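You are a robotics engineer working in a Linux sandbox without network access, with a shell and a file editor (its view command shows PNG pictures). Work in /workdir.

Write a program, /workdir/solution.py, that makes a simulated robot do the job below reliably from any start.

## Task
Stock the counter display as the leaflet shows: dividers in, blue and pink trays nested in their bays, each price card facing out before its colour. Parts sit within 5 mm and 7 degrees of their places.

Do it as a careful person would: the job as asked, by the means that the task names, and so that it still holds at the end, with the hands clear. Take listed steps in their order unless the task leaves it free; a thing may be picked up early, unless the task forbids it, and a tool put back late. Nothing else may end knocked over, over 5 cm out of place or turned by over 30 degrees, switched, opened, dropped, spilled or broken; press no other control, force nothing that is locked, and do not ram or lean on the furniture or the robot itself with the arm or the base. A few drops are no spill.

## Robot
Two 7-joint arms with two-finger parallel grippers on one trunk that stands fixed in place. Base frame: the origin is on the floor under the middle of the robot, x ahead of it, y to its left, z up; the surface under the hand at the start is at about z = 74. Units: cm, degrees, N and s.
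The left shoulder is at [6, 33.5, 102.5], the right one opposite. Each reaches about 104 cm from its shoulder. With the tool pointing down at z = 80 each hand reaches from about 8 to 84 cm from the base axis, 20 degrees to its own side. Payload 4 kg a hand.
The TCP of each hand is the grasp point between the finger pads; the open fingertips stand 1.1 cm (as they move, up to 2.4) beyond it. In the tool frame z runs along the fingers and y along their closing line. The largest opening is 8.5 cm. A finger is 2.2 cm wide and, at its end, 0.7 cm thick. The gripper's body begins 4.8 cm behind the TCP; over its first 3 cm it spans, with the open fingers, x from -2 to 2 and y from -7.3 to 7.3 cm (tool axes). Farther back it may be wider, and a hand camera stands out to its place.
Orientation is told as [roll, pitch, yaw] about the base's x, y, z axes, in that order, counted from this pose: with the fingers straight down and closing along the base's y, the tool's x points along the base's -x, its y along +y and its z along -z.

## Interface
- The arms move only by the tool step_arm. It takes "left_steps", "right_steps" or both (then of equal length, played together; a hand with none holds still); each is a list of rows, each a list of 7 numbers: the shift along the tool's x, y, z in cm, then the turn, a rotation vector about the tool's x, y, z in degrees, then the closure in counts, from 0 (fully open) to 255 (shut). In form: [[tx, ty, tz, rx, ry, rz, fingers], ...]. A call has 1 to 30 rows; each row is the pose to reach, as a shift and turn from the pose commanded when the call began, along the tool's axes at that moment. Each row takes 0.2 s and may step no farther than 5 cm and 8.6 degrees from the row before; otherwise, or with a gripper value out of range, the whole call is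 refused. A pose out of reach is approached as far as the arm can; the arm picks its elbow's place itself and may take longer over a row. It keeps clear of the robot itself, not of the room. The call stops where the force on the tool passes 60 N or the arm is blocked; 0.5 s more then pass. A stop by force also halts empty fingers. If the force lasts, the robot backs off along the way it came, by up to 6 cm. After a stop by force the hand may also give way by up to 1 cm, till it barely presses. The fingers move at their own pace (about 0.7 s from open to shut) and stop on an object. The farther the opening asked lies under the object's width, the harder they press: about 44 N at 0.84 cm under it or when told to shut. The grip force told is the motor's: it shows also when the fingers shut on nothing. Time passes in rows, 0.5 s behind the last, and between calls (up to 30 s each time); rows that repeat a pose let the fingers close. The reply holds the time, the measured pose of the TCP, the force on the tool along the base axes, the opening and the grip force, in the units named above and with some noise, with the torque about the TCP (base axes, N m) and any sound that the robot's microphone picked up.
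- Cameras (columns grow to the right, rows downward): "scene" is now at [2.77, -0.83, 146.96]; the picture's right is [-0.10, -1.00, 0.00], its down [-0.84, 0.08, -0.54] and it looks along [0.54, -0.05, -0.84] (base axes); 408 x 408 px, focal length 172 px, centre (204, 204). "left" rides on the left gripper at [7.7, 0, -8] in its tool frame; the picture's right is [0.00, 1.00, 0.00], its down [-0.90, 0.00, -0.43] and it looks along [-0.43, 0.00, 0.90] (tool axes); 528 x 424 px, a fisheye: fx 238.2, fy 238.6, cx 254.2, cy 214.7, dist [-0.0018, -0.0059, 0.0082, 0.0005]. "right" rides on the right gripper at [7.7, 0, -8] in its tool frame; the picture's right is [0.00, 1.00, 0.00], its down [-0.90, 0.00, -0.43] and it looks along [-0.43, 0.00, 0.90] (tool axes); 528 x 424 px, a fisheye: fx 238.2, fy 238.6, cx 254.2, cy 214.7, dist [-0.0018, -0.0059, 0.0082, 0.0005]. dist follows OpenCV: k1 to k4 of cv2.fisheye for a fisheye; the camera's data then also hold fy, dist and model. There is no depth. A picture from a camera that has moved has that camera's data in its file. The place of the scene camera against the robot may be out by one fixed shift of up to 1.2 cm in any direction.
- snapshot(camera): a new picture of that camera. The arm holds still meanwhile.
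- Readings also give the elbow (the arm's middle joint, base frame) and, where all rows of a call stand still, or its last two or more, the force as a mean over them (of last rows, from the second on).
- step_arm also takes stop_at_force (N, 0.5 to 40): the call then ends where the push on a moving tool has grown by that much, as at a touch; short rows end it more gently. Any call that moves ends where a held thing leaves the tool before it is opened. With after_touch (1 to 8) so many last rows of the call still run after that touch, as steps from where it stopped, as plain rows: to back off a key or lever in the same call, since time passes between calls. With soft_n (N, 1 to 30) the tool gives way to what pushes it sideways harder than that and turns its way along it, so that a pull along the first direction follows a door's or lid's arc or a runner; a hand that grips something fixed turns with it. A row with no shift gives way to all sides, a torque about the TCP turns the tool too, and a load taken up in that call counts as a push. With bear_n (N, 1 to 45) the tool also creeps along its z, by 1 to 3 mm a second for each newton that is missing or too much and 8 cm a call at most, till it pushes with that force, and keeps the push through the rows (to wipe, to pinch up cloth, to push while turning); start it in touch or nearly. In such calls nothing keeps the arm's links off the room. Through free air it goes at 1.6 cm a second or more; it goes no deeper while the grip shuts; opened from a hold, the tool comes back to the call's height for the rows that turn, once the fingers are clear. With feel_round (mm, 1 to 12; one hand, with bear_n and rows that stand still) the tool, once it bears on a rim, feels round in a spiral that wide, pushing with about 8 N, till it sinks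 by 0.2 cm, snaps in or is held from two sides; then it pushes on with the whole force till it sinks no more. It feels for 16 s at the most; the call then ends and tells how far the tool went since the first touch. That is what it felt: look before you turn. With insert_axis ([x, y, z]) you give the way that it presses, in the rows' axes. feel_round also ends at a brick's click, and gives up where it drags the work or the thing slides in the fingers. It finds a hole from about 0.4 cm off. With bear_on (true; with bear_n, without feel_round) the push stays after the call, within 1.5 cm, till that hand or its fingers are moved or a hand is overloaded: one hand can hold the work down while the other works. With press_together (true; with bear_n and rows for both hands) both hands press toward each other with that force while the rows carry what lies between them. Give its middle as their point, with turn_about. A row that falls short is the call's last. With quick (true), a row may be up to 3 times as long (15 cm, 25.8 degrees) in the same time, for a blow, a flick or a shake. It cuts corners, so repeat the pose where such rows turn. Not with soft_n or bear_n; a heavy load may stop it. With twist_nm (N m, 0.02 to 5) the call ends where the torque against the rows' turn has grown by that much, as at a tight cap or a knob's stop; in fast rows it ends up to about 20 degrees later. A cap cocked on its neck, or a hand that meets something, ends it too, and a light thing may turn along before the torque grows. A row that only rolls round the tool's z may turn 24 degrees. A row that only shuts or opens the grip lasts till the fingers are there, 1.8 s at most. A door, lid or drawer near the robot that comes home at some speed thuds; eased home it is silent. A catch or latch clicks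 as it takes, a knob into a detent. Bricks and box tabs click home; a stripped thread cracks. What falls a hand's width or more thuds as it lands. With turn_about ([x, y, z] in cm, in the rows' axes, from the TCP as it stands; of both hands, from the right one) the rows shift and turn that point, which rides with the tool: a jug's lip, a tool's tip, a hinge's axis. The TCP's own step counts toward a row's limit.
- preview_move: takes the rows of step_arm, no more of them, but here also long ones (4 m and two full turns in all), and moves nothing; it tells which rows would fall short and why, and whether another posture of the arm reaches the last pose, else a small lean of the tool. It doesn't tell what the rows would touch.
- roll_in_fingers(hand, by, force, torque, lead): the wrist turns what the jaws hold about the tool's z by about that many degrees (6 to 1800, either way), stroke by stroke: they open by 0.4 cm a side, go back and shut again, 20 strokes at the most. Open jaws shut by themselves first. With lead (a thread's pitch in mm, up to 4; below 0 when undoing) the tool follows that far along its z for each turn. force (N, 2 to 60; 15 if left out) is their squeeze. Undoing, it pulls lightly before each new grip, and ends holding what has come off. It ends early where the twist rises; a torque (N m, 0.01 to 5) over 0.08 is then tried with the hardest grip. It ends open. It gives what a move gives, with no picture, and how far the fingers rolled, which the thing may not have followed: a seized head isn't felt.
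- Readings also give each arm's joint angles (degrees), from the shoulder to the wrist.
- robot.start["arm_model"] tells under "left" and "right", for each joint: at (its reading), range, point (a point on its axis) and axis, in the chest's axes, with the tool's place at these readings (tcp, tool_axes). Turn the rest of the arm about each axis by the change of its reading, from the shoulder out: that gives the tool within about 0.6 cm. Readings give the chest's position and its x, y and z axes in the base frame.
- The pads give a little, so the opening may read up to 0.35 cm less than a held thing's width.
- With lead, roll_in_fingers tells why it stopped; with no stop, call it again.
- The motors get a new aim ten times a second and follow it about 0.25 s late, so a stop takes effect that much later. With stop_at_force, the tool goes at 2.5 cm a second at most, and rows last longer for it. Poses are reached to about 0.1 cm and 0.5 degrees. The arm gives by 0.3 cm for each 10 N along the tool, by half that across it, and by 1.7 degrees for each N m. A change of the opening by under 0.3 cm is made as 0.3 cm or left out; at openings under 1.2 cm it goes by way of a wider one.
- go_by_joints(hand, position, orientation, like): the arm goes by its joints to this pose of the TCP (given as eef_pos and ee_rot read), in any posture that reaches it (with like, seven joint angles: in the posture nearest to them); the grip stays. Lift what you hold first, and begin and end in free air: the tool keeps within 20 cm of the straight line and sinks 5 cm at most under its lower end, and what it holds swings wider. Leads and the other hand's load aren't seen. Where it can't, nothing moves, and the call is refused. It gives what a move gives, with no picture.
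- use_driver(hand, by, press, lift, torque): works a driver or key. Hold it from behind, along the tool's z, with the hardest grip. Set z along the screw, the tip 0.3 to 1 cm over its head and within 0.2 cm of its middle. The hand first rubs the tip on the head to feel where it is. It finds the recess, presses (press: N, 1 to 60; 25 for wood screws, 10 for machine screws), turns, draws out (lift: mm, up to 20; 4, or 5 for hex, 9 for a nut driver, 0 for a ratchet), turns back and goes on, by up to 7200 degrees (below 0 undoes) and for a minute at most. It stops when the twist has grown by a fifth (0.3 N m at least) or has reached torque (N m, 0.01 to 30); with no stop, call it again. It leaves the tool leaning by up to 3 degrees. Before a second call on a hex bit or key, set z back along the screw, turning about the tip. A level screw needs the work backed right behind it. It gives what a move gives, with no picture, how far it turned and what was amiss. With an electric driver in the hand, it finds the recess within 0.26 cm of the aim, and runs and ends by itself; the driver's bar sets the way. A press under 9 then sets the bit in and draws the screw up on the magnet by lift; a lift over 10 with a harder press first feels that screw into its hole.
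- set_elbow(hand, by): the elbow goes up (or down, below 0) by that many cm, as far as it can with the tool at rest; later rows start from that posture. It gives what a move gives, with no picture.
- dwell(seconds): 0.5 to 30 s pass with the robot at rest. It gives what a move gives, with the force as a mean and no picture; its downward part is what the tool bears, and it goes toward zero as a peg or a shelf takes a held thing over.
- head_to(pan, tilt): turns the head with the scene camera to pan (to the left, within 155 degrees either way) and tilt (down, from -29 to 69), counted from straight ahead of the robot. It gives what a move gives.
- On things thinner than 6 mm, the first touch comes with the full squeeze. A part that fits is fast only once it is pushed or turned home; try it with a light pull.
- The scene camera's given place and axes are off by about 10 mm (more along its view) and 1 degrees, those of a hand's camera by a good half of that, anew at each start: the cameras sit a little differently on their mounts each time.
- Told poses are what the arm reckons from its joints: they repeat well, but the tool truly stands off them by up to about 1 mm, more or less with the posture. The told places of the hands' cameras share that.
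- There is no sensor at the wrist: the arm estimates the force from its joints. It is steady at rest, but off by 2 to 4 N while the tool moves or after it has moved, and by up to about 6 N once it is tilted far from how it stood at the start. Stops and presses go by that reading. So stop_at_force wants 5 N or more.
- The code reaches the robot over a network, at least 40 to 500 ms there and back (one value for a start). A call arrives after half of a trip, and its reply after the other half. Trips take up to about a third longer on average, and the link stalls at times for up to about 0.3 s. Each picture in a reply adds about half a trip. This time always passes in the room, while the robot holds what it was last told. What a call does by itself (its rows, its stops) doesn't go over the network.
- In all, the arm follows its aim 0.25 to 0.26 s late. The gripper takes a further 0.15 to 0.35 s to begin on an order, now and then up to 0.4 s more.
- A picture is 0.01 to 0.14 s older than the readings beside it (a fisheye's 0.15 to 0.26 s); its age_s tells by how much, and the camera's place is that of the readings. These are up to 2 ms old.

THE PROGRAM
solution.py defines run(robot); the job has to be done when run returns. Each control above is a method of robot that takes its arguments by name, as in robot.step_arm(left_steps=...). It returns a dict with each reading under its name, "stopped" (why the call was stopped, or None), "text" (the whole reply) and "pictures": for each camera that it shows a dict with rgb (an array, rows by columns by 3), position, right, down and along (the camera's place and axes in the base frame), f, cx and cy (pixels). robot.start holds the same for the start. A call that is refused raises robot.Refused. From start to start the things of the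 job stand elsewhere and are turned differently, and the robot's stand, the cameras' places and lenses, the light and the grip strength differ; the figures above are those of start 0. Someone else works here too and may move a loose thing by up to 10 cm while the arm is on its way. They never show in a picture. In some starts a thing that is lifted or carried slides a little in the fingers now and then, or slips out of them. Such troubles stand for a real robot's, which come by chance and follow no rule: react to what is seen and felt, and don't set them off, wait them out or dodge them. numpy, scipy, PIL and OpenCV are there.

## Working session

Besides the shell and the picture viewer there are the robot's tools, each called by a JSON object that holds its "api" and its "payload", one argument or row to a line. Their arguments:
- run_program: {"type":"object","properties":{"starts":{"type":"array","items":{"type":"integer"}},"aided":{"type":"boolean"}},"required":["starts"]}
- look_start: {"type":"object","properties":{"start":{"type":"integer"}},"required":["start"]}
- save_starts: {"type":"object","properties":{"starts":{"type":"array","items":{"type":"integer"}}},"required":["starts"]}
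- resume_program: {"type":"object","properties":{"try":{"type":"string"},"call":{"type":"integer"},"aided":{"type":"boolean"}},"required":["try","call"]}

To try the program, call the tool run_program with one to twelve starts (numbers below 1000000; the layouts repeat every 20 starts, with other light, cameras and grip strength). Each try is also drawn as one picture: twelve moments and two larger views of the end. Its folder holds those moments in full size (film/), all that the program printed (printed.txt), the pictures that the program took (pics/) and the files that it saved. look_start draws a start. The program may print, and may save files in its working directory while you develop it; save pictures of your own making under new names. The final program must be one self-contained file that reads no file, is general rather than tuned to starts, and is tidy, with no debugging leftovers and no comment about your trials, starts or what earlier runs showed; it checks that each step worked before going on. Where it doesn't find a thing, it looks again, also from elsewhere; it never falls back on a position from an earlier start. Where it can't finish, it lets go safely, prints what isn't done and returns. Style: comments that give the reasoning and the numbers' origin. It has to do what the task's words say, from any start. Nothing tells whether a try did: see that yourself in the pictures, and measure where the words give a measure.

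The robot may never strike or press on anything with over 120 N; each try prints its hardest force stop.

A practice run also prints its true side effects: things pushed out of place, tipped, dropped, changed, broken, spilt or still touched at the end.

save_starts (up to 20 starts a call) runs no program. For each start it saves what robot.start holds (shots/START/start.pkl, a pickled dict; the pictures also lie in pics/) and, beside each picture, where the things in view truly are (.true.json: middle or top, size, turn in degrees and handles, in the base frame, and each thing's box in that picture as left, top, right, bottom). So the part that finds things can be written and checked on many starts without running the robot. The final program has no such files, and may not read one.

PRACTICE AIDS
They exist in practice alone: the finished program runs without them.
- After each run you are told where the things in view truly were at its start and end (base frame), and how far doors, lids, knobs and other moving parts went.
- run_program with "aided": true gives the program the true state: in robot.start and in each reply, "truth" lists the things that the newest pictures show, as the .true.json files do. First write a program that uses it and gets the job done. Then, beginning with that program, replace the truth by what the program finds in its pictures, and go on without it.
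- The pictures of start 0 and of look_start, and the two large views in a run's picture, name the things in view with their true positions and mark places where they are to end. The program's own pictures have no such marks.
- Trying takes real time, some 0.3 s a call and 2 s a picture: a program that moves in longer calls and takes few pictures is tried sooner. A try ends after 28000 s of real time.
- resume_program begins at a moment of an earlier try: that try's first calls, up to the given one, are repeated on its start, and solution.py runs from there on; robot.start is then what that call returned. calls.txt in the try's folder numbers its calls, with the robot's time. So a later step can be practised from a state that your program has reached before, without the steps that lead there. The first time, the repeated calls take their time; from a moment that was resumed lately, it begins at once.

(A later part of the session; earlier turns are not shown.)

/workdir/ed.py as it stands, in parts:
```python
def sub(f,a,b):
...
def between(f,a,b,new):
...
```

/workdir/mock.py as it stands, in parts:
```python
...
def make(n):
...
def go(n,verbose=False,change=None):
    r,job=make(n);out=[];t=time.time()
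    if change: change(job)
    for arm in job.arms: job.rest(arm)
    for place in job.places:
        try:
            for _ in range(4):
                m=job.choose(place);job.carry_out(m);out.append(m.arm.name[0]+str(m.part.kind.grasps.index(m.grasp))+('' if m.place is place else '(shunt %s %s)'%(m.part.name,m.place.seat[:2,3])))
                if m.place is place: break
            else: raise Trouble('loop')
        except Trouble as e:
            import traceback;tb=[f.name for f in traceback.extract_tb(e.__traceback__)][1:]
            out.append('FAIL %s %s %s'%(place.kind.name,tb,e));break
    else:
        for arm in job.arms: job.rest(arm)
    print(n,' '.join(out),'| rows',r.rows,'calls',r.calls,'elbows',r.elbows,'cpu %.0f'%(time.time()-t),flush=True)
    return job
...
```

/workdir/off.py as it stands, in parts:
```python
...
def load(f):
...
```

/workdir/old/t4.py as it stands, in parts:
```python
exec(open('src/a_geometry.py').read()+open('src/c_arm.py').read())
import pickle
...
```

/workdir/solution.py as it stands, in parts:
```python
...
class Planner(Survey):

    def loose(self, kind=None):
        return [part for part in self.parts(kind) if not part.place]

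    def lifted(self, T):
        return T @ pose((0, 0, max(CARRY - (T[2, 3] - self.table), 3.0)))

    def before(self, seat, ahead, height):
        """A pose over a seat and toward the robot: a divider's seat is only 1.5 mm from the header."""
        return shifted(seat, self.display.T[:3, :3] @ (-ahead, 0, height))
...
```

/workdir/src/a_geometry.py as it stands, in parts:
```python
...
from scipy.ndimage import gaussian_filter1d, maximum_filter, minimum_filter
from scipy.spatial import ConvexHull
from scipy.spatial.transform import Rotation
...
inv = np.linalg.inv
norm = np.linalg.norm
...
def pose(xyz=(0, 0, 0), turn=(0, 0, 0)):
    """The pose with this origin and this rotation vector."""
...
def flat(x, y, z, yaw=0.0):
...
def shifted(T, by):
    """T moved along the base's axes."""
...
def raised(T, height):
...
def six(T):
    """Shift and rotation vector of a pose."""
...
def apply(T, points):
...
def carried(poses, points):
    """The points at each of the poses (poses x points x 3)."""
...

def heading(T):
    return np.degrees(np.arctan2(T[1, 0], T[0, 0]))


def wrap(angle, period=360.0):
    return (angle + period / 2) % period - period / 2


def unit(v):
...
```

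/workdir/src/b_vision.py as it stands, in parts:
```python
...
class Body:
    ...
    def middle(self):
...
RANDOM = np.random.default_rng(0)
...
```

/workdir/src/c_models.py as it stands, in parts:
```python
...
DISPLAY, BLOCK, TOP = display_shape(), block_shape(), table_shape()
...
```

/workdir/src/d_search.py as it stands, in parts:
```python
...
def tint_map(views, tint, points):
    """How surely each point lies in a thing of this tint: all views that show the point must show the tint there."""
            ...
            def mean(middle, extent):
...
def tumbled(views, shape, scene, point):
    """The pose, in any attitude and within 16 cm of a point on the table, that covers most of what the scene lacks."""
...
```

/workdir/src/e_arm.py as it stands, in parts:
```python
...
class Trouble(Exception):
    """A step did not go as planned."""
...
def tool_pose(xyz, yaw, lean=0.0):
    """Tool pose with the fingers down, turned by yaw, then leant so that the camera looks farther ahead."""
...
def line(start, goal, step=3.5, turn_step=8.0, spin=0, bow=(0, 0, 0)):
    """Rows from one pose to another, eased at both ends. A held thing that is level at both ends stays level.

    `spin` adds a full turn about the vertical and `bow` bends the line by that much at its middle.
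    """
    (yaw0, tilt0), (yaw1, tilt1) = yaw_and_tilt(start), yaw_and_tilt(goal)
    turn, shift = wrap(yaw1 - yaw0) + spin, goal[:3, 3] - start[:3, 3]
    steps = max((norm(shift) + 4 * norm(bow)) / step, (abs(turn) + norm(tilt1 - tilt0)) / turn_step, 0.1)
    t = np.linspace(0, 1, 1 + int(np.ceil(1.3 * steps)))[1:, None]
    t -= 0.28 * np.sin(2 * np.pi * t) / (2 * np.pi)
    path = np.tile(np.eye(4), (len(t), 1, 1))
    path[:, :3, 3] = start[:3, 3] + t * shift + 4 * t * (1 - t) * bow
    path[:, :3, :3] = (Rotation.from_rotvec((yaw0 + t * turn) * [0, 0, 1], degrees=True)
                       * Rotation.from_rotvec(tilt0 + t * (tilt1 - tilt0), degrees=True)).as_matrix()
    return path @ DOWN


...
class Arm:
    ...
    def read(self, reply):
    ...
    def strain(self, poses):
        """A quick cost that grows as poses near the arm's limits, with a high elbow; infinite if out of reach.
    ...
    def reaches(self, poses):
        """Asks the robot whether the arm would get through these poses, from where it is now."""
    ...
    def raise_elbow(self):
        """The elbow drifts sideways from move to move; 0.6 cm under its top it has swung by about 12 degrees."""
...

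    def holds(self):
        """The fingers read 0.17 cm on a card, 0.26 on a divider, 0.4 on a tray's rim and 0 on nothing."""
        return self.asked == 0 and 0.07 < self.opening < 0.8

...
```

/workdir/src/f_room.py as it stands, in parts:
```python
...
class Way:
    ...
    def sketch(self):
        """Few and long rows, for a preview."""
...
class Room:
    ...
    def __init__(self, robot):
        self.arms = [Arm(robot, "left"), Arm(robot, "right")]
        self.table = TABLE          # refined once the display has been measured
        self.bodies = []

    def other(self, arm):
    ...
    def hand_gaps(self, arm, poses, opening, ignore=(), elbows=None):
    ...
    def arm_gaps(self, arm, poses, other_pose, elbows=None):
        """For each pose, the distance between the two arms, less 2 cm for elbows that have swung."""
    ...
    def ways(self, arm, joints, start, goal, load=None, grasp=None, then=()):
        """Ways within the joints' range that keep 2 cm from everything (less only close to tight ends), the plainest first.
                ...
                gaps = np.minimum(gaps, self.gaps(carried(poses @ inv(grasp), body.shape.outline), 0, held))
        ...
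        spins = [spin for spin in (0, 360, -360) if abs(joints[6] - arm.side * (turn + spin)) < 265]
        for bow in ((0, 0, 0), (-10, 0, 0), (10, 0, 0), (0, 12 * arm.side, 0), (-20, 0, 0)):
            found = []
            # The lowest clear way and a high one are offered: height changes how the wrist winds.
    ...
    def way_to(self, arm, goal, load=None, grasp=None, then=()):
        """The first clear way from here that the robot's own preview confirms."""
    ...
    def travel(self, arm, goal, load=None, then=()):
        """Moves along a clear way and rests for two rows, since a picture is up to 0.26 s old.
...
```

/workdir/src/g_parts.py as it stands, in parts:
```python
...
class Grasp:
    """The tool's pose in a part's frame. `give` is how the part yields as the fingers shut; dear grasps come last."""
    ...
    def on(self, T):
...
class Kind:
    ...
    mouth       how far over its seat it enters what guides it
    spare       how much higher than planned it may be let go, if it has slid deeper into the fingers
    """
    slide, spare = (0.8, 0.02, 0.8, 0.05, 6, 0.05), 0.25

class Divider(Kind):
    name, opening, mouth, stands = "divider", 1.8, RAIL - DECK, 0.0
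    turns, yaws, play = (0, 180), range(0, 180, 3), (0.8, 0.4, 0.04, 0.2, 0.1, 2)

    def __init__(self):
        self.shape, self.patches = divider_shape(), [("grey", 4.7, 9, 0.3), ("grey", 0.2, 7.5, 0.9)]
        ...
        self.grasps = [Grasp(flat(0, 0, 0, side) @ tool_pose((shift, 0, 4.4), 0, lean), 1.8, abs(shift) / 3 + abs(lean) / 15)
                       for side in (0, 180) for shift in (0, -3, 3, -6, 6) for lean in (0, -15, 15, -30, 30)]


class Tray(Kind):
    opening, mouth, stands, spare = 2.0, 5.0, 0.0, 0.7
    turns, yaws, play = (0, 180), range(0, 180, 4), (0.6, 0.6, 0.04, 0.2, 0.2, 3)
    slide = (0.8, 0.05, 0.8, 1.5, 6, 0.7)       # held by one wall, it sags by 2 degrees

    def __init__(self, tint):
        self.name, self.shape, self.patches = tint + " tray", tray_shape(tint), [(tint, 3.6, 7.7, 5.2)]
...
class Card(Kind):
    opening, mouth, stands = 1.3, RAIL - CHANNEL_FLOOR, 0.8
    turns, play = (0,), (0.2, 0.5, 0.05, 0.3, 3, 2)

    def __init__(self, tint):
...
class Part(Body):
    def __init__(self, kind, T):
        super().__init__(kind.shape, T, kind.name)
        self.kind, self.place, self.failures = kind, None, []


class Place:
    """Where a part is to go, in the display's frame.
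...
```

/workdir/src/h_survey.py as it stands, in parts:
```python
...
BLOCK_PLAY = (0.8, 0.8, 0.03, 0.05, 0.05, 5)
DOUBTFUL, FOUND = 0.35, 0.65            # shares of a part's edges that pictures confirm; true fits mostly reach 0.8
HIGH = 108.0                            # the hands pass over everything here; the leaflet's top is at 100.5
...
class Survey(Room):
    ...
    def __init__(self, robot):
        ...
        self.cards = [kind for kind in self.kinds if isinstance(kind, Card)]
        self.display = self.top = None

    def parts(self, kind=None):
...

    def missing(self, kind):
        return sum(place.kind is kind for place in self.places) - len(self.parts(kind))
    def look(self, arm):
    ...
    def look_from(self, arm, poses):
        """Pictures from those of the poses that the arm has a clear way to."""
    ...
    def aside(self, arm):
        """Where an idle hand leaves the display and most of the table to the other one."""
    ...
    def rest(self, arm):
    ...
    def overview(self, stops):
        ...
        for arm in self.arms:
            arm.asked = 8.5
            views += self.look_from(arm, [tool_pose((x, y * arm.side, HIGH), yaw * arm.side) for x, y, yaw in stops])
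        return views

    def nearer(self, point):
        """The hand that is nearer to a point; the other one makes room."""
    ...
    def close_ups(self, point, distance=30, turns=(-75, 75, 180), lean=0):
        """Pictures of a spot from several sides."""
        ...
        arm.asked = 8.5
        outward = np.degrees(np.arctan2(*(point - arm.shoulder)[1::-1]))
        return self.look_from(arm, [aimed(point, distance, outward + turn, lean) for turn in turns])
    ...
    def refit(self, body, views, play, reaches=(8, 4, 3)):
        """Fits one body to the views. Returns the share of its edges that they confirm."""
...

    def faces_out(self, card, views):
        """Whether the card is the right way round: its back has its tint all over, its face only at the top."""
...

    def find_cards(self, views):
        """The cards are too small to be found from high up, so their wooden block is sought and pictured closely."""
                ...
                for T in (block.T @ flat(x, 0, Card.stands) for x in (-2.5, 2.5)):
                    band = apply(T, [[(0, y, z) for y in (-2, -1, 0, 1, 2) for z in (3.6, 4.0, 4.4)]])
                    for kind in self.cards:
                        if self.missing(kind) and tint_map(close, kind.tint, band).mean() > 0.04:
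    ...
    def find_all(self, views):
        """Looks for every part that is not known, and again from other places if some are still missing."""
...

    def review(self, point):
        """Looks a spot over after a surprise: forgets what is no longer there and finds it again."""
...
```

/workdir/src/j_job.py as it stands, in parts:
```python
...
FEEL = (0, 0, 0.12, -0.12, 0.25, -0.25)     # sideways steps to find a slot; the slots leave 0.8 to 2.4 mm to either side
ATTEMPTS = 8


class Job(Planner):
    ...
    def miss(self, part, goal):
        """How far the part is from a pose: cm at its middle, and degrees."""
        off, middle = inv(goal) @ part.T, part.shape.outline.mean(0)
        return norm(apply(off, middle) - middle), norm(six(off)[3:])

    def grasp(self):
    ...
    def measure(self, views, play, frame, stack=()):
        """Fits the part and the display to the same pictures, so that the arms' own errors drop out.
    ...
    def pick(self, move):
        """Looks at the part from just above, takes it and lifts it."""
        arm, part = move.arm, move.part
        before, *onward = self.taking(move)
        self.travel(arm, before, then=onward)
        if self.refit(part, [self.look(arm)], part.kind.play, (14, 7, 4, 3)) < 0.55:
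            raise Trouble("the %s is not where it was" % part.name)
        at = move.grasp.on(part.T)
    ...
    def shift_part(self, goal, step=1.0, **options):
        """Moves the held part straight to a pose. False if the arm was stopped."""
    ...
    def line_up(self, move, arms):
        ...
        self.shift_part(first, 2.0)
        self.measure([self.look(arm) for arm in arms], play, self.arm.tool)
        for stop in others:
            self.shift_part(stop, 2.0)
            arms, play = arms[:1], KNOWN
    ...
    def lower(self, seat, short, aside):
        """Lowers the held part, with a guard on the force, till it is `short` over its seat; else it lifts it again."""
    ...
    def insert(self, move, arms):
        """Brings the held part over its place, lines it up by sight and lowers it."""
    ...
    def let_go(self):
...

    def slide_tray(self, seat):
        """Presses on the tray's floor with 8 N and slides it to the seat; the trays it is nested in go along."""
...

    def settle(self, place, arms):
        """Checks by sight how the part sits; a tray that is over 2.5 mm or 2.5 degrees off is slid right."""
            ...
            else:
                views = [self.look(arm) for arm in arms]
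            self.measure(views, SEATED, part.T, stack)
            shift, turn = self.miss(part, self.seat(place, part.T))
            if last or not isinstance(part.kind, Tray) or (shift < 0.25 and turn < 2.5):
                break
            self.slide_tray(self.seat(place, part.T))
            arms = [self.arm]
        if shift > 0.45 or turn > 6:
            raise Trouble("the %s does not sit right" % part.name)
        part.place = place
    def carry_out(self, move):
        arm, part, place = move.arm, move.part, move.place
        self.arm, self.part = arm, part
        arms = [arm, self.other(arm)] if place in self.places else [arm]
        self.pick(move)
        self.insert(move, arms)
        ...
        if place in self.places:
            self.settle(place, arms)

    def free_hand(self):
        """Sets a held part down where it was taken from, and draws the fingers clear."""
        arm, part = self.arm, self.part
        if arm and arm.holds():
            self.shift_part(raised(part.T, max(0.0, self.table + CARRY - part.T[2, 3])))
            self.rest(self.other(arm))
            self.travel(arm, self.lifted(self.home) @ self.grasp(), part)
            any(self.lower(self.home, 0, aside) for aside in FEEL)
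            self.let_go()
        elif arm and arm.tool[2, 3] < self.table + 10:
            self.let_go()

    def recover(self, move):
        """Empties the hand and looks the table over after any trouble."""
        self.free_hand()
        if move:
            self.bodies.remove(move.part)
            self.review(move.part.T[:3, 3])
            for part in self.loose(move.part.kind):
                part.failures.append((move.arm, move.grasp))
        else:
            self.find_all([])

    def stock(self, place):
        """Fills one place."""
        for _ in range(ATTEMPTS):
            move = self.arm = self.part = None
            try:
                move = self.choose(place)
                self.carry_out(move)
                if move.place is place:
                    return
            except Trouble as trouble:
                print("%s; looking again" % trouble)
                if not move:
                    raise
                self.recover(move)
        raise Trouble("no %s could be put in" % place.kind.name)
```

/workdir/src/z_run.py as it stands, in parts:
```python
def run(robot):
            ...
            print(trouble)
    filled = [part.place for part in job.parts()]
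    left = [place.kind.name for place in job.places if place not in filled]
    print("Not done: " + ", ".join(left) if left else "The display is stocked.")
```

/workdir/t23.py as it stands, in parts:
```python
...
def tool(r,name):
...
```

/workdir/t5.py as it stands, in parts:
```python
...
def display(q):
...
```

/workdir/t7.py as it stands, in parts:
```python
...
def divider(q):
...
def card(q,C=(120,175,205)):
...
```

```bash
cd /workdir && python3 - <<'E'
from ed import *
sub('src/a_geometry.py','from scipy.spatial import ConvexHull','from scipy.sparse.csgraph import dijkstra\nfrom scipy.spatial import ConvexHull')
sub('src/a_geometry.py','''def wrap(angle''','''def bearing(v):
    return np.degrees(np.arctan2(v[1], v[0]))


def wrap(angle''')
between('src/a_geometry.py','def heading(T)','def bearing','')
sub('src/a_geometry.py','''def wrap(angle''','''def heading(T):
    return bearing(T[:, 0])


def wrap(angle''')

# arms
sub('src/e_arm.py','(norm(shift) + 4 * norm(bow)) / step','(norm(shift) + 2 * norm(bow)) / step')
sub('src/e_arm.py','''    def holds(self):''','''    def unflip(self):
        """An arm may start with shoulder or wrist turned over, from where straight ways run into the joints' ends."""
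        if abs(self.joints[0]) > 90 or self.joints[5] < 0:
            try:
                self.read(self.robot.go_by_joints(hand=self.name, position=[45, 27 * self.side, 109], orientation=[0, 0, 0],
                                                  like=[0, 20, -15, 85, 5, 80, 160]))
            except self.robot.Refused:
                return      # ways are planned from the joints as they stand
            self.sent = self.tool

    def holds(self):''')

# room
sub('src/f_room.py','''        self.bodies = []
''','''        self.bodies, self.top = [], None        # `top` is the table, as one of the bodies
''')
sub('src/f_room.py','''        for bow in ((0, 0, 0), (-10, 0, 0), (10, 0, 0), (0, 12 * arm.side, 0), (-20, 0, 0)):
''','''        bows = [(0, 0, 0), (-10, 0, 0), (10, 0, 0), (0, 12 * arm.side, 0), (-20, 0, 0)]
        if held and isinstance(load.kind, Card):
            # A card could not be got out of a tray again, so it keeps to the bare strip 10 cm from the table's edge.
            bows.insert(0, (np.clip(self.top.T[0, 3] + 10 - (start + goal)[0, 3] / 2, -12, 12), 0, 0))
        for bow in bows:
''')

# parts
sub('src/g_parts.py','''    spare       how much higher than planned it may be let go, if it has slid deeper into the fingers
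''','''    spare       how much higher than planned it may be let go, if it has slid deeper into the fingers
    flip        turns it over within about the same outline
''')
sub('src/g_parts.py','''(0.8, 0.4, 0.04, 0.2, 0.1, 2)
''','''(0.8, 0.4, 0.04, 0.2, 0.1, 2)
    flip, lying = pose((0, 0, 5), (180, 0, 0)), pose((0, 0, 0.9), (90, 0, 0))
''')
sub('src/g_parts.py','''for lean in (0, -15, 15, -30, 30)]


class Tray''','''for lean in (0, -15, 15, -30, 30)]
        # Fallen on its side, by the half of its foot that then stands up, 0.65 cm deep.
        self.grasps += [Grasp(flat(0, 0, 0, side) @ inv(self.lying) @ tool_pose((shift, -0.1, 3.55), yaw), 1.8, abs(shift))
                        for side in (0, 180) for shift in (0, -3, 3) for yaw in (0, 180)]


class Tray''')
sub('src/g_parts.py','''# held by one wall, it sags by 2 degrees
''','''# held by one wall, it sags by 2 degrees
    flip = pose((0, 0, 7.1), (180, 0, 0))
''')
sub('src/g_parts.py','''    turns, play = (0,), (0.2, 0.5, 0.05, 0.3, 3, 2)
''','''    turns, play, flip = (0,), (0.2, 0.5, 0.05, 0.3, 3, 2), pose((0, 0, 4.6), (180, 0, 0))
''')
sub('src/g_parts.py','''        self.kind, self.place, self.failures = kind, None, []
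''','''        self.kind, self.place, self.tried = kind, None, []

    def lies(self):
        """Whether it is over 45 degrees from upright."""
        return self.T[2, 2] < 0.7
''')

# survey
sub('src/h_survey.py','''DOUBTFUL, FOUND''','''TUMBLE_PLAY = (0.5, 0.5, 0.5, 5, 5, 5)
DOUBTFUL, FOUND''')
sub('src/h_survey.py','''        self.display = self.top = None
''','''        self.display, self.lost = None, []
''')
sub('src/h_survey.py','''    def missing(self, kind):''','''    def loose(self, kind=None):
        return [part for part in self.parts(kind) if not part.place]

    def fallen(self, part):
        """Whether a part is tilted (by over 14 degrees) or rests on something."""
        return part.T[2, 2] < 0.97 or abs(part.T[2, 3] - self.table - part.kind.stands) > 0.6

    def missing(self, kind):''')
sub('src/h_survey.py','np.degrees(np.arctan2(*(point - arm.shoulder)[1::-1]))','bearing(point - arm.shoulder)')
sub('src/h_survey.py','''            arm.asked = 8.5
            views += self.look_from(arm, [tool_pose((x, y * arm.side''','''            arm.asked = 8.5
            arm.unflip()
            views += self.look_from(arm, [tool_pose((x, y * arm.side''')
between('src/h_survey.py','    def faces_out(self','    def find_cards','''    def tinted(self, card, views, side, height):
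        """How much of its tint a card shows across this height on its face (side -1) or its back; 0.15 if that is unseen."""
        points = apply(card.T, [(0.1 * side, y, height + z) for y in (-2, -1, 0, 1, 2) for z in (-0.35, 0, 0.35)])
        facing = [view for view in views if side * unit(view.T[:3, 3] - points[7]) @ card.T[:3, 0] > 0.1]
        return tint_map(facing, card.kind.tint, points[None]).mean() if facing else 0.15

    def faces_out(self, card, views):
        """Whether the card is the right way round: its back has its tint all over, its face only at the top."""
        return self.tinted(card, views, -1, 2.35) < self.tinted(card, views, 1, 2.35)

    def head_lead(self, card, views):
        """Positive if the card's face shows its coloured band at the top, negative if at the bottom, 0 if it is unseen."""
        return self.tinted(card, views, -1, 3.95) - self.tinted(card, views, -1, 0.65)

    def distinct(self, part):
        """False if a fit has ended on another part. Nested trays are 0.6 cm apart."""
        return all(norm(other.middle() - part.middle()) > 0.4 for other in self.parts(part.kind) if other is not part)

    def find(self, kind, views, guesses):
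        """Adds parts of this kind at those guesses that the views confirm; a doubtful one gets a closer look."""
        for T in itertools.islice(guesses, 8):
            part, nearest = Part(kind, T), sorted(views, key=lambda view: norm((view.T - T)[:3, 3]))[:8]
            share = self.refit(part, nearest, kind.play)
            if isinstance(kind, Card) and not self.faces_out(part, nearest):
                part.T = part.T @ flat(0, 0, 0, 180)
                share = self.refit(part, nearest, kind.play)
            if DOUBTFUL < share < FOUND:
                share = self.refit(part, self.close_ups(part.middle(), 27, (-50, 50, 130)), kind.play) + 0.1
            if share > FOUND and self.distinct(part):
                self.bodies.append(part)
            if not self.missing(kind):
                return

''')
sub('src/h_survey.py','''                    band = apply(T, [[(0, y, z) for y in (-2, -1, 0, 1, 2) for z in (3.6, 4.0, 4.4)]])
''','''                    band = apply(T, [[(0, y, z) for y in (-2, -1, 0, 1, 2) for z in (3.6, 4.0, 4.4)]])
''')
between('src/h_survey.py','    def review(self',None,'''    def locate(self, part, views):
        """Adds a part that has come to rest in any attitude near its last pose, if the best of several fits finds it."""
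        last, share, best = part.T, 0.0, part.T
        for _ in range(3):
            guess = tumbled(views, part.shape, self.bodies, np.array([*last[:2, 3], self.table]))
            for part.T in (guess, guess @ part.kind.flip):
                found = self.refit(part, views, TUMBLE_PLAY, (12, 6, 3)) * self.distinct(part)
                if found > share:
                    share, best = found, part.T
            if share > 0.85:
                break
        part.T = best
        if DOUBTFUL < share < 0.85:
            views = [*self.close_ups(part.middle(), 25, (-50, 50, 130)), *views]
            share = self.refit(part, views, TUMBLE_PLAY, (12, 6, 3)) * self.distinct(part) + 0.05
        if share < FOUND:
            part.T = last
            return
        if part.kind in self.cards:
            if not self.faces_out(part, views):
                part.T = part.T @ flat(0, 0, 0, 180)
            # A card that lies face down is taken to have toppled about its lower edge; that is checked once it is held.
            if self.head_lead(part, views) + 0.02 * part.T[:3, 1] @ last[:3, 1] < 0:
                part.T = part.T @ part.kind.flip
            self.refit(part, views, TUMBLE_PLAY)
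        self.bodies.append(part)

    def review(self, point):
        """Looks a spot over. What is no longer there is sought nearby in any attitude, then upright on the whole table."""
        point = np.array([*point[:2], self.table + 3])
        views = self.close_ups(point, 30, RANDOM.uniform(-20, 20) + np.array([-75, 75, 180]))
        near = [body for body in self.bodies if norm(body.middle() - point) < 18]
        for part in self.loose():
            last, play = part.T, TUMBLE_PLAY if self.fallen(part) else part.kind.play
            if part in near and (self.refit(part, views, play, (12, 6, 3)) < FOUND or not self.distinct(part)):
                part.T = last
                self.bodies.remove(part)
                self.lost.append(part)
        if any(body.shape is BLOCK and self.refit(body, views, BLOCK_PLAY) < DOUBTFUL for body in near):
            self.find_cards(views)
        for part in self.lost:
            if self.missing(part.kind):
                self.locate(part, views)
        self.find_all(views)
        self.lost = [part for part in self.lost if self.missing(part.kind) and part not in self.bodies]
''')
E
cat > src/i_plan.py <<'E'


# ---------------------------------------------------------------- choosing what to take, and how

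CARRY = 7.0                 # a carried part passes this far over the table: 2 cm over any loose thing
BACK = pose((0, 0, -7))     # from a grasp to where the fingers are clear and the camera sees the part
TIPS, TIPS_APART = pose((0, 0, -2.35)), 2.5         # from the fingertips to the TCP, at the opening used for pushing
OVERHANG = 1.8              # of a card at the table's edge: the fingers take 1.4 cm of it, and it would fall at 2.3


class Move:
    """A part to be brought to a place by an arm; `seat` is the part's pose there."""

    def __init__(self, part, place, arm, grasp, seat):
        self.part, self.place, self.arm, self.grasp, self.seat, self.cost = part, place, arm, grasp, seat, 0.0


class Stroke:
    """Two fingertips press on a part at the tool pose `touch` and make a level `motion`, which should leave it at `goal`."""

    def __init__(self, part, arm, touch, motion, goal):
        self.part, self.arm, self.goal = part, arm, goal
        self.course = [raised(touch, 8), touch, motion @ touch, raised(motion @ touch, 11)]


class Planner(Survey):

    def lifted(self, T):
        """A part is drawn up along its own height, as out of a slot, unless it is tilted by over 25 degrees."""
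        rise = max(CARRY - (T[2, 3] - self.table), 3.0)
        return T @ pose((0, 0, rise)) if T[2, 2] > 0.9 else raised(T, rise)

    def before(self, seat, ahead, height):
        """A pose over a seat and toward the robot: a divider's seat is only 1.5 mm from the header."""
        return shifted(seat, self.display.T[:3, :3] @ (-ahead, 0, height))

    def stops(self, move):
        """Where the part stops on its way; at the first stop it is measured in the fingers.

        A card is shown to the other hand over the bare table: at its place it would be white before the light wall.
        """
        over = self.before(move.seat, 2.5, max(move.part.kind.mouth + 2, CARRY - move.place.seat[2, 3]))
        shown = self.display.T @ flat(-19, 0, CARRY, 90 * move.arm.side)
        return [shown, over] if move.part.kind in self.cards else [over]

    def taking(self, grasp, T):
        """The tool's poses before a part at pose T, on it, and with the part lifted."""
        return grasp.on(T) @ BACK, grasp.on(T), self.lifted(T @ grasp.give) @ grasp.tool

    def placing(self, move, grasp):
        """The tool's poses at the stops, at the seat, and drawn back from there."""
        return [T @ grasp for T in (*self.stops(move), move.seat, move.seat @ grasp @ BACK @ inv(grasp))]

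    def release_height(self, move, tool, spare=0.0):
        """How far over `tool` the fingers have to stay to keep 1 mm from the things round the seat as they open."""
        heights = np.arange(0, move.place.drop + spare + 0.05, 0.1)
        poses = [raised(tool, height) for height in heights]
        gaps = [self.hand_gaps(move.arm, poses, opening, [move.part]) for opening in (0.3, 0.9, move.part.kind.opening)]
        clear = np.min(gaps, 0) > 0.1
        return heights[clear.argmax()] if clear.any() else None

    def effort(self, arm, poses):
        if self.arm_gaps(arm, poses, self.aside(self.other(arm))).min() < 1:
            return np.inf
        return arm.strain(poses) + norm(poses[1][:3, 3] - arm.shoulder) / 40

    def takings(self, part, T):
        """(arm, grasp, cost) for each way to take the part at pose T; room and reach to spare make it cheap."""
        for arm, grasp in itertools.product(self.arms, part.kind.grasps):
            before, at, lifted = self.taking(grasp, T)
            cost = grasp.cost + self.effort(arm, [before, at, lifted])
            if cost < np.inf and apply(T @ grasp.give - T, part.shape.middle)[2] > -0.1:    # it cannot give downward
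                gap = self.hand_gaps(arm, [at, *line(at, before, 2)], grasp.opening, [part]).min()
                if gap > 0.15:
                    yield arm, grasp, cost + 2 / (gap + 0.3)

    def moves(self, part, place, takings):
        """The takings that also do at the place, cheapest first."""
        moves = []
        for (arm, grasp, cost), turn in itertools.product(takings, part.kind.turns):
            move = Move(part, place, arm, grasp, self.display.T @ place.seat @ flat(0, 0, 0, turn))
            goal = move.seat @ grasp.tool
            if place in self.places and goal[:3, 2] @ self.display.T[:3, 0] < -0.1:     # it would lean over the header
                continue
            move.cost = cost + self.effort(arm, self.placing(move, grasp.tool))
            drop = self.release_height(move, goal) if move.cost < np.inf else None
            if drop is not None:
                move.cost += drop + 2 * part.tried.count((arm, grasp))
                moves.append(move)
        return sorted(moves, key=lambda move: move.cost)

    def approach(self, arm, opening, course):
        """Gets the arms ready. Returns a clear way to the first pose from where the arm can follow the others, or None."""
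        self.rest(self.other(arm))
        arm.raise_elbow()
        arm.asked = opening
        try:
            return self.way_to(arm, course[0], then=course[1:])
        except NoWay:
            return None

    def workable(self, move, T):
        """Whether the arm can follow a clear way to the part at pose T, and on to the place."""
        arm, taking, (stop, *onward) = move.arm, self.taking(move.grasp, T), self.placing(move, move.grasp.tool)
        approach = self.approach(arm, move.grasp.opening, taking)
        carries = self.ways(arm, approach.joints, taking[-1], stop, move.part, move.grasp.tool, onward) if approach else ()
        return any(arm.reaches([*approach.sketch(), *taking[1:], *way.sketch(), *onward]) for way in itertools.islice(carries, 3))

    def free_spots(self, part):
        """Places on the table, 3.5 cm from everything else, where the part could be set down."""
        attitude = Divider.lying if isinstance(part.kind, Divider) and part.lies() else np.eye(4)
        spots = [flat(x, y, 0, yaw) @ attitude
                 for x in (-20, -12, -3, 6, 14) for y in range(-54, 55, 6) for yaw in range(0, 180, 45)]
        outlines = carried(self.display.T @ np.array(spots), part.shape.outline)
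        inside = apply(inv(self.top.T), outlines)[..., 0].min(1) > 2
        clear = self.gaps(outlines, 0, [part, self.top]) > 3.5
        return [Place(part.kind, spot) for spot, good in zip(spots, inside & clear) if good]

    def shunts(self, part, place):
        """Moves of a part to spots from where it can be brought to the place, or, without a place, just out of the way."""
        takings, moves = list(self.takings(part, part.T)), []
        spots = self.free_spots(part) if takings else []
        for spot in spots[::1 + len(spots) // 25]:
            onward = self.moves(part, place, self.takings(part, self.display.T @ spot.seat)) if place else []
            for move in self.moves(part, spot, takings)[:2] if onward or not place else []:
                move.cost += onward[0].cost if place else 0
                moves.append(move)
        return sorted(moves, key=lambda move: move.cost)

    def strokes(self, part, choices):
        """Strokes for which the hand has room and reach, cheapest first; a choice is (touch, motion, goal, cost)."""
        found = []
        for arm, (touch, motion, goal, cost) in itertools.product(self.arms, choices):
            stroke = Stroke(part, arm, touch, motion, goal)
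            poses = [T for a, b in zip(stroke.course, stroke.course[1:]) for T in line(a, b, 4, 20)]
            cost += self.effort(arm, poses) + RANDOM.uniform(0, 0.5)        # so that one that fails is not just repeated
            if cost < np.inf and self.hand_gaps(arm, poses, TIPS_APART, [part, self.top]).min() > 0.15:
                found.append((cost, stroke))
        return [stroke for _, stroke in sorted(found, key=lambda entry: entry[0])]

    def rakes(self, divider):
        """A divider on its side stands up like a rake when the raised edge of its foot is drawn outward and pressed down."""
        edge = apply(divider.T, (0, 0.9 * np.sign(divider.T[2, 1]), 0.1))
        if edge[2] > self.table + 2.3 or abs(divider.T[2, 1]) < 0.9:       # it rests on something
            return []
        out = flat(*edge, bearing(-divider.T[:3, 2]))
        goal, motion = out @ flat(0.6, 0, self.table - edge[2], 90), pose(1.5 * out[:3, 0])
        # The fingers stand 0.55 cm off centre and lean away, to leave room for the plate as it comes up.
        return self.strokes(divider, [(out @ pose((0.55, along, 0), (0, 10, 0)) @ tool_pose((0, 0, 0), yaw) @ TIPS, motion, goal,
                                       abs(along) / 4) for along in (0, -2, 2, -4, 4) for yaw in (0, 180)])

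    def ledge(self, card, place):
        """A pose at the table's free corner where the card's top overhangs, and a level hand can take it by its faces."""
        face = np.sign(card.T[2, 0])
        spots = [self.top.T @ flat(x, y, 0.08, yaw) @ pose((OVERHANG - 4.6, 0, 0), (0, 90, 0)) @ flat(0, 0, 0, 90 + 90 * face)
                 for away in range(5, 26, 4) for x, y, yaw in ((0, -away, 180), (away, 0, 90))]
        moves = [(move, T) for T in spots for move in self.moves(card, place, self.takings(card, T))[:2]]
        return next((T for move, T in sorted(moves, key=lambda entry: entry[0].cost) if self.workable(move, T)), None)

    def next_corner(self, card, goal):
        """Where a card that slides to a point heads first: on the shortest way, in legs of 35 cm, that stays 5 cm from things."""
        grid = apply(self.top.T, [(x, y, 0) for x in range(9, 66, 8) for y in range(-129, 0, 8)])
        nodes = np.vstack([card.middle(), goal, grid]) * [1, 1, 0] + [0, 0, self.table + 0.1]
        legs = nodes[:, None] - nodes
        points = nodes + np.linspace(0, 1, 12)[:, None, None, None] * legs
        crowding = (5 - self.gaps(points.reshape(-1, 1, 3), 0, [card, self.top])).clip(0).reshape(points.shape[:3]).mean(0)
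        costs = (norm(legs, axis=-1) * (1 + 10 * crowding) + 10) * (norm(legs, axis=-1) < 35)
        return nodes[dijkstra(costs, indices=1, return_predecessors=True)[1][0]]

    def drags(self, card, place):
        """A lying card cannot be pinched off the table, so it is slid to the ledge: first to 4 cm before it, then out."""
        card.ledge = self.ledge(card, place) if card.ledge is None else card.ledge
        if card.ledge is None:
            return []
        here, there = (flat(*apply(T, card.shape.middle), bearing(T[:3, 2])) for T in (card.T, card.ledge))
        off, propped = inv(there) @ here, card.middle()[2] > self.table + 0.4
        turn, corner = -heading(off), there[:3, 3]
        if not (-6 < off[0, 3] < 1 and abs(off[1, 3]) < 2 and abs(turn) < 20):
            corner = self.next_corner(card, apply(there, (-4, 0, 0)))
            turn = np.clip(turn, -100, 100) * (self.gaps(here[None, None, :3, 3], 0, [card, self.top])[0] > 3.8)
        shift = (corner - here[:3, 3]) * [1, 1, 0]
        shift *= min(1.0, 4 / norm(shift)) if propped else 1.0      # it will drop from under the fingers
        motions = {share: shifted(here, share * shift) @ flat(0, 0, 0, share * turn) @ inv(here) for share in (1, 0.6, 0.3)}
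        return self.strokes(card, [(here @ tool_pose((-0.8, 0, 0.08), yaw, lean) @ TIPS, motion, motion @ card.T,
                                    abs(lean) / 5 + 10 * (1 - share))
                                   for share, motion in motions.items() for yaw in range(0, 360, 45) for lean in (0, -20, 20)])

    def options(self, place):
        """What can be done toward filling the place, the most direct first; a fallen part may lie in the way, so it leads."""
        loose = self.loose(place.kind)
        for parts in ([part for part in loose if self.fallen(part)], loose):
            direct = [move for part in parts for move in self.moves(part, place, self.takings(part, part.T))]
            yield from sorted(direct, key=lambda move: move.cost)[:30]
            for part in parts:
                if part.kind in self.cards:
                    yield from self.drags(part, place)[:20] if self.fallen(part) else ()
                elif isinstance(part.kind, Divider) and part.lies():
                    yield from self.rakes(part)
                    yield from self.shunts(part, None)[:10]
                else:
                    yield from self.shunts(part, place)[:10]
        for other in self.loose():      # a neighbour may leave the fingers no room
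            if other.kind not in self.cards and any(0 < norm(other.middle() - part.middle()) < 18 for part in loose):
                yield from self.shunts(other, None)[:10]

    def choose(self, place):
        for step in self.options(place):
            if self.workable(step, step.part.T) if isinstance(step, Move) else self.approach(step.arm, TIPS_APART, step.course):
                return step
        raise Trouble("no %s can be taken" % place.kind.name)
E
python3 - <<'E'
from ed import *
sub('src/g_parts.py','''        self.kind, self.place, self.tried = kind, None, []
''','''        self.kind, self.place, self.tried, self.ledge = kind, None, [], None
''')
f='src/j_job.py'
sub(f,'ATTEMPTS = 8\n','STEPS, TROUBLES = 24, 7     # the most for one place; sliding a card across the table takes about six steps\n')
sub(f,'''        off, middle = inv(goal) @ part.T, part.shape.outline.mean(0)
        return norm(apply(off, middle) - middle), norm(six(off)[3:])
''','''        return norm(part.middle() - apply(goal, part.shape.middle)), norm(six(inv(goal) @ part.T)[3:])
''')
sub(f,'''        """Looks at the part from just above, takes it and lifts it."""
        arm, part = move.arm, move.part
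        before, *onward = self.taking(move)
        self.travel(arm, before, then=onward)
        if self.refit(part, [self.look(arm)], part.kind.play, (14, 7, 4, 3)) < 0.55:
''','''        """Looks at the part from close by, takes it and lifts it. One that lies has just been seen from better angles."""
        arm, part = move.arm, move.part
        before, *onward = self.taking(move.grasp, part.T)
        self.travel(arm, before, then=onward)
        if not part.lies() and self.refit(part, [self.look(arm)], part.kind.play, (14, 7, 4, 3)) < 0.5:
''')
sub(f,'''        self.measure([self.look(arm) for arm in arms], play, self.arm.tool)
        for stop in others:
''','''        views = [self.look(arm) for arm in arms]
        self.measure(views, play, self.arm.tool)
        if part.kind in self.cards and self.home[2, 2] < 0.7 and self.head_lead(part, views[1:]) < -0.02:
            part.T, self.home, part.ledge = part.T @ part.kind.flip, self.home @ part.kind.flip, None
            raise Trouble("the %s is held upside down" % part.name)
        for stop in others:
''')
between(f,'    def slide_tray(self','    def settle(','''    def push(self, stroke):
        """Makes a stroke, bearing on the part with 8 N, and lifts the hand to where its camera sees the part."""
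        arm, (above, touch, end, _) = stroke.arm, stroke.course
        self.arm, self.part, arm.asked = arm, stroke.part, TIPS_APART
        self.travel(arm, above, then=stroke.course[1:])
        arm.move(touch, 0.6, stop_at_force=7)
        arm.play([arm.sent], hold=7, bear_n=8)
        arm.move(raised(end, arm.sent[2, 3] - end[2, 3]), max(0.1, norm((end - touch)[:3, 3]) / 20), bear_n=8)
        arm.play([arm.sent], hold=10, bear_n=8)
        arm.move(raised(arm.sent, 11), 2.0, hold=2)
        stroke.part.T = stroke.goal

    def slide_tray(self, seat):
        """Slides the tray to the seat by its floor; the trays that it is nested in go along."""
        arm, tray = self.nearer(seat[:3, 3]), self.part
        touch = min((tray.T @ tool_pose((0, 0, 0.4), yaw) @ TIPS for yaw in (-90, 90)), key=lambda T: arm.strain([T]))
        self.push(Stroke(tray, arm, touch, flat(*seat[:3, 3], heading(seat)) @ inv(flat(*tray.T[:3, 3], heading(tray.T))), seat))

''')
sub(f,'''        if shift > 0.45 or turn > 6:
''','''        if shift > 0.45 or turn > 6 or (part.kind in self.cards and not self.faces_out(part, views)):
''')
sub(f,'''        self.arm, self.part = arm, part
        arms =''','''        self.arm, self.part = arm, part
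        part.tried.append((arm, move.grasp))
        arms =''')
sub(f,'''            self.settle(place, arms)

''','''            self.settle(place, arms)
        else:
            self.review(part.middle())

''')
between(f,'    def free_hand(self',None,'''    def free_hand(self):
        """Sets a held part down where it was taken from, and draws the fingers clear."""
        arm, part = self.arm, self.part
        if arm and arm.holds():
            self.shift_part(raised(part.T, max(0.0, self.table + CARRY - part.T[2, 3])))
            if self.gaps(apply(part.T, [part.shape.outline]), 0, [part])[0] < 2:
                self.shift_part(self.before(part.T, 2.5, 2))
            self.rest(self.other(arm))
            self.travel(arm, self.lifted(self.home) @ self.grasp(), part)
            any(self.lower(self.home, 0, aside) for aside in FEEL)
            self.let_go()
        elif arm and arm.tool[2, 3] < self.table + 10:
            self.let_go()

    def recover(self, place):
        """Empties the hand and looks again. A part that has dropped into its place may stay there."""
        self.free_hand()
        suspects = [self.part] if self.part else self.lost or self.loose(place.kind)
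        if not suspects:
            return self.find_all([])
        self.arm, part = None, suspects[0]
        seat = self.seat(place, part.T)
        if not part.lies():     # it is first sought straight below
            below = raised(part.T, self.table + part.kind.stands - part.T[2, 3])
            part.T = seat if part.kind is place.kind and norm((part.T - seat)[:2, 3]) < 3 else below
        self.review(part.middle())
        for self.part in self.loose(place.kind):
            shift, turn = self.miss(self.part, self.seat(place, self.part.T))
            if shift < (1.5 if isinstance(place.kind, Tray) else 0.45) and turn < 8:
                return self.settle(place, [self.nearer(seat[:3, 3])])

    def advance(self, place):
        """Does one thing toward filling the place."""
        self.arm = self.part = None
        step = self.choose(place)
        if isinstance(step, Move):
            self.carry_out(step)
        else:
            self.push(step)
            self.review(step.part.middle())

    def filled(self, place):
        return any(part.place is place for part in self.parts())

    def stock(self, place):
        """Works on one place till it is filled."""
        action, troubles = self.advance, 0
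        for _ in range(STEPS):
            try:
                action(place)
                action = self.advance
            except Trouble as trouble:
                print("%s; looking again" % trouble)
                action, troubles = self.recover, troubles + 1
            if self.filled(place):
                return
            if troubles == TROUBLES:
                break
        raise Trouble("no %s could be put in" % place.kind.name)

    def withdraw(self, arm):
        """Takes a hand away at the end. What it still holds is put back, or else lowered till it touches and let go."""
        try:
            if arm is self.arm:
                self.free_hand()
        except Trouble:
            arm.move(raised(arm.sent, self.table + 3 - arm.sent[2, 3]), 0.5, stop_at_force=6)
            self.let_go()
        self.rest(arm)
''')
f='src/z_run.py'
sub(f,'job.rest(arm)','job.withdraw(arm)')
sub(f,'''    filled = [part.place for part in job.parts()]
    left = [place.kind.name for place in job.places if place not in filled]
''','''    left = [place.kind.name for place in job.places if not job.filled(place)]
''')
E
./build.sh; cat > t44.py <<'E'
from mock import *
import mock
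for n in map(int,sys.argv[1:]):
    r,job=make(n)
    for arm in job.arms: job.rest(arm)
    for p,pl in zip([p for pl in job.places[:10] for p in [None]],job.places[:10]):
        p=job.loose(pl.kind)[0];p.T=job.display.T@pl.seat;p.place=pl
    pl=job.places[10];card=job.loose(pl.kind)[0];out=[]
    for face in (0,180):
        card.T=job.display.T@flat(-19,0,0.08)@pose(turn=(0,90,0))@flat(0,0,0,face);t=time.time()
        T=job.ledge(card,pl)
        if T is None: out.append('NONE');continue
        assert T[2,0]*card.T[2,0]>0
        m=[m for m in job.moves(card,pl,job.takings(card,T))[:2] if job.workable(m,T)][0]
        way=job.approach(m.arm,1.5,job.taking(m.grasp,T))
        out.append('%s g%d cost %.1f j %s %.0fs'%(apply(inv(job.top.T)@T,(0,0,2.3))[:2].round(1),card.kind.grasps.index(m.grasp),m.cost,way.joints.round(),time.time()-t))
    print(n,job.top.T[:2,3],' | '.join(out),flush=True)
E
(python3 t44.py 0 1 2 3 4 5 6 7 8 9 > a.txt 2>&1 & python3 t44.py 10 11 12 13 14 15 16 17 18 19 > b.txt 2>&1; wait); cat a.txt b.txt | sed 's/  */ /g'
```

```text
0 [34. 63.] [ 0.5 -5. ] g45 cost 6.7 j [-102. 82. 1. 128. -79. 84. 120.] 2s | [ 0.5 -5. ] g45 cost 6.7 j [-106. 83. -2. 128. -78. 80. -60.] 2s
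1 [29. 58.] [ 0.5 -5. ] g63 cost 8.3 j [-89. 83. 23. 123. -64. 102. 121.] 2s | NONE
2 [19. 73.] [ 0.5 -9. ] g45 cost 6.1 j [-117. 77. 9. 110. -60. 94. 101.] 4s | [ 0.5 -13. ] g45 cost 6.0 j [-124. 77. 5. 116. -55. 86. -77.] 3s
3 [19. 53.] [17. -0.5] g72 cost 10.6 j [-71. 79. 4. 82. -50. 106. 78.] 5s | [13. -0.5] g81 cost 12.1 j [ -83. 79. -8. 84. -39. 99. -107.] 3s
4 [29. 68.] [ 0.5 -13. ] g45 cost 6.4 j [-98. 86. 19. 131. -71. 99. 129.] 2s | [ 0.5 -9. ] g45 cost 6.4 j [-97. 82. 17. 125. -74. 100. -60.] 2s
5 [24. 73.] [ 0.5 -17. ] g45 cost 6.1 j [-119. 81. 6. 125. -60. 82. 115.] 2s | [ 0.5 -13. ] g45 cost 6.1 j [-119. 79. 1. 120. -61. 82. -73.] 3s
6 [34. 73.] [ 0.5 -13. ] g45 cost 6.6 j [-104. 81. -2. 126. -78. 82. 115.] 2s | [ 0.5 -13. ] g45 cost 6.6 j [-104. 81. -2. 126. -78. 82. -65.] 3s
7 [19. 53.] [17. -0.5] g72 cost 10.6 j [-70. 79. 6. 82. -51. 107. 79.] 6s | [ 9. -0.5] g81 cost 12.1 j [ -84. 78. -2. 86. -37. 102. -102.] 4s
8 [19. 68.] [ 0.5 -17. ] g63 cost 7.6 j [-108. 81. 22. 118. -48. 95. 118.] 3s | [ 0.5 -9. ] g45 cost 6.1 j [-117. 79. 14. 117. -58. 94. -70.] 2s
9 [34. 63.] [ 0.5 -5. ] g45 cost 6.7 j [-90. 84. 14. 129. -81. 101. 123.] 2s | [ 0.5 -5. ] g45 cost 6.7 j [-91. 83. 13. 129. -81. 99. -57.] 2s
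10 [29. 68.] [ 0.5 -13. ] g45 cost 6.4 j [-100. 85. 17. 130. -71. 97. 128.] 2s | [ 0.5 -9. ] g45 cost 6.4 j [-99. 82. 15. 125. -73. 97. -61.] 2s
11 [24. 58.] [ 0.5 -5. ] g63 cost 8.1 j [-109. 79. 10. 120. -53. 87. 111.] 3s | [ 5. -0.5] g85 cost 14.5 j [ -92. 78. -19. 77. -28. 97. -115.] 7s
12 [29. 58.] [ 0.5 -5. ] g63 cost 8.3 j [-90. 83. 22. 123. -64. 101. 121.] 3s | NONE
13 [24. 68.] [ 0.5 -13. ] g45 cost 6.2 j [-116. 82. 10. 127. -61. 85. 119.] 2s | [ 0.5 -9. ] g45 cost 6.2 j [-119. 79. 3. 121. -61. 82. -71.] 2s
14 [29. 58.] [ 0.5 -5. ] g63 cost 8.3 j [-102. 80. 8. 123. -61. 86. 113.] 2s | NONE
15 [24. 63.] [ 0.5 -13. ] g63 cost 8.6 j [-111. 80. 11. 124. -51. 83. 115.] 3s | [ 0.5 -5. ] g45 cost 6.3 j [-121. 80. 2. 123. -60. 80. -70.] 2s
16 [29. 58.] [ 0.5 -5. ] g63 cost 8.3 j [-89. 83. 22. 123. -64. 101. 121.] 2s | NONE
17 [19. 63.] [ 0.5 -5. ] g45 cost 6.1 j [-107. 83. 27. 119. -60. 106. 120.] 3s | [ 0.5 -5. ] g45 cost 6.1 j [-111. 81. 23. 119. -59. 101. -63.] 2s
18 [34. 58.] [ 0.5 -5. ] g63 cost 8.8 j [-84. 82. 17. 125. -72. 100. 120.] 2s | NONE
19 [19. 58.] [ 0.5 -9. ] g81 cost 9.5 j [-106. 78. 15. 113. -39. 91. 108.] 3s | [ 9. -0.5] g85 cost 14.2 j [ -93. 78. -18. 78. -27. 98. -114.] 7s
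```

```bash
cd /workdir && cat > t45.py <<'E'
from mock import *
n=int(sys.argv[1]);r,job=make(n)
for arm in job.arms: job.rest(arm)
for pl in job.places[:10]:
    p=job.loose(pl.kind)[0];p.T=job.display.T@pl.seat;p.place=pl
for pl in job.places[10:]:
  card=job.loose(pl.kind)[0];face=float(sys.argv[2])
  for away in (5,9):
    T=job.top.T@flat(0,-away,.08,180)@pose((OVERHANG-4.6,0,0),(0,90,0))@flat(0,0,0,90+90*face)
    tk=list(job.takings(card,T));print(away,[(card.kind.grasps.index(g),round(c,1)) for a,g,c in sorted(tk,key=lambda t:t[2])][:12])
    for m in job.moves(card,pl,tk)[:6]:
        ap=job.approach(m.arm,1.5,job.taking(m.grasp,T))
        print('   ',card.kind.grasps.index(m.grasp),'%.1f'%m.cost,ap and ap.joints.round(),job.workable(m,T))
E
python3 t45.py 1 1; python3 t45.py 1 -1
```

```text
5 [(0, np.float64(4.4)), (18, np.float64(5.8)), (2, np.float64(6.2)), (36, np.float64(6.7)), (72, np.float64(6.7)), (20, np.float64(7.3)), (4, np.float64(7.9)), (38, np.float64(8.2)), (74, np.float64(8.2)), (22, np.float64(8.5)), (40, np.float64(9.4)), (76, np.float64(9.4))]
    0 6.6 [-99.  88.  19. 133. -70.  98. 134.] False
    18 8.0 [-89.  83.  23. 123. -64. 102. 121.] False
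    2 8.4 [-98.  85.  21. 136. -71.  96. 134.] False
    36 9.2 [-81.  80.  25. 113. -59. 106. 112.] False
    72 9.2 [-84.  79.  21. 113. -58. 102. -70.] True
    20 9.6 [-88.  79.  24. 126. -65. 100. 120.] False
9 [(36, np.float64(6.6)), (38, np.float64(8.1)), (40, np.float64(9.4)), (42, np.float64(10.6)), (78, np.float64(10.6)), (26, np.float64(11.3)), (44, np.float64(11.9)), (80, np.float64(11.9))]
    36 9.1 [-82.  82.  24. 119. -58. 101. 119.] False
    38 10.7 [-81.  79.  25. 122. -58.  99. 116.] False
    40 11.9 [-80.  76.  27. 123. -59.  98. 114.] False
    42 13.2 [-79.  74.  28. 125. -59.  97. 112.] False
    78 13.2 [-83.  72.  22. 125. -58.  91. -71.] True
    26 13.6 [-87.  74.  28. 137. -66.  91. 123.] False
5 [(0, np.float64(4.4)), (18, np.float64(5.8)), (2, np.float64(6.2)), (36, np.float64(6.7)), (72, np.float64(6.7)), (20, np.float64(7.3)), (4, np.float64(7.9)), (38, np.float64(8.2)), (74, np.float64(8.2)), (22, np.float64(8.5)), (40, np.float64(9.4)), (76, np.float64(9.4))]
    0 6.8 [-99.  88.  19. 133. -70.  98. 134.] False
    18 7.8 [-89.  83.  23. 123. -64. 102. 121.] False
    2 8.6 [-98.  85.  21. 136. -71.  96. 134.] False
    36 8.9 [-81.  80.  25. 113. -59. 106. 112.] False
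    72 8.9 [-84.  79.  21. 113. -58. 102. -70.] True
    20 9.4 [-88.  79.  24. 126. -65. 100. 120.] False
9 [(36, np.float64(6.6)), (38, np.float64(8.1)), (40, np.float64(9.4)), (42, np.float64(10.6)), (78, np.float64(10.6)), (26, np.float64(11.3)), (44, np.float64(11.9)), (80, np.float64(11.9))]
    36 8.8 [-82.  82.  24. 119. -58. 101. 119.] False
    38 10.3 [-81.  79.  25. 122. -58.  99. 116.] False
    40 11.6 [-80.  76.  27. 123. -59.  98. 114.] False
    42 12.8 [-79.  74.  28. 125. -59.  97. 112.] False
    78 12.8 [-83.  72.  22. 125. -58.  91. -71.] True
    26 13.4 [-87.  74.  28. 137. -66.  91. 123.] False
5 [(45, np.float64(4.4)), (63, np.float64(5.8)), (46, np.float64(6.2)), (27, np.float64(6.7)), (81, np.float64(6.7)), (64, np.float64(7.3)), (48, np.float64(7.9)), (28, np.float64(8.2)), (82, np.float64(8.2)), (66, np.float64(8.5)), (30, np.float64(9.4)), (84, np.float64(9.4))]
    45 6.6 [-99.  88.  19. 133. -70.  98. 134.] False
    63 8.3 [-89.  83.  23. 123. -64. 102. 121.] True
    46 8.4 [-98.  85.  21. 136. -71.  96. 134.] False
    64 9.9 [-88.  79.  24. 126. -65. 100. 120.] True
    48 10.1 [-97.  82.  23. 138. -72.  95. 133.] False
    66 11.1 [-87.  77.  26. 128. -66.  98. 118.] True
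9 [(81, np.float64(6.6)), (82, np.float64(8.1)), (84, np.float64(9.4)), (32, np.float64(10.6)), (86, np.float64(10.6)), (70, np.float64(11.3)), (34, np.float64(11.9)), (88, np.float64(11.9))]
    81 12.1 [-82.  82.  24. 119. -58. 101. 119.] True
    82 13.6 [-81.  79.  25. 122. -58.  99. 116.] True
    70 13.8 [-87.  74.  28. 137. -66.  91. 123.] True
    84 14.9 [-80.  76.  27. 123. -59.  98. 114.] True
    86 16.1 [-79.  74.  28. 125. -59.  97. 112.] True
    32 16.2 [-83.  72.  22. 125. -58.  91. -71.] False
5 [(45, np.float64(4.4)), (63, np.float64(5.8)), (46, np.float64(6.2)), (27, np.float64(6.7)), (81, np.float64(6.7)), (64, np.float64(7.3)), (48, np.float64(7.9)), (28, np.float64(8.2)), (82, np.float64(8.2)), (66, np.float64(8.5)), (30, np.float64(9.4)), (84, np.float64(9.4))]
    45 6.8 [-99.  88.  19. 133. -70.  98. 134.] False
    46 8.6 [-98.  85.  21. 136. -71.  96. 134.] False
    48 10.3 [-97.  82.  23. 138. -72.  95. 133.] False
    50 12.2 [-96.  79.  24. 141. -73.  94. 133.] False
    52 15.5 [-94.  77.  26. 143. -75.  93. 132.] False
9 [(81, np.float64(6.6)), (82, np.float64(8.1)), (84, np.float64(9.4)), (32, np.float64(10.6)), (86, np.float64(10.6)), (70, np.float64(11.3)), (34, np.float64(11.9)), (88, np.float64(11.9))]
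```

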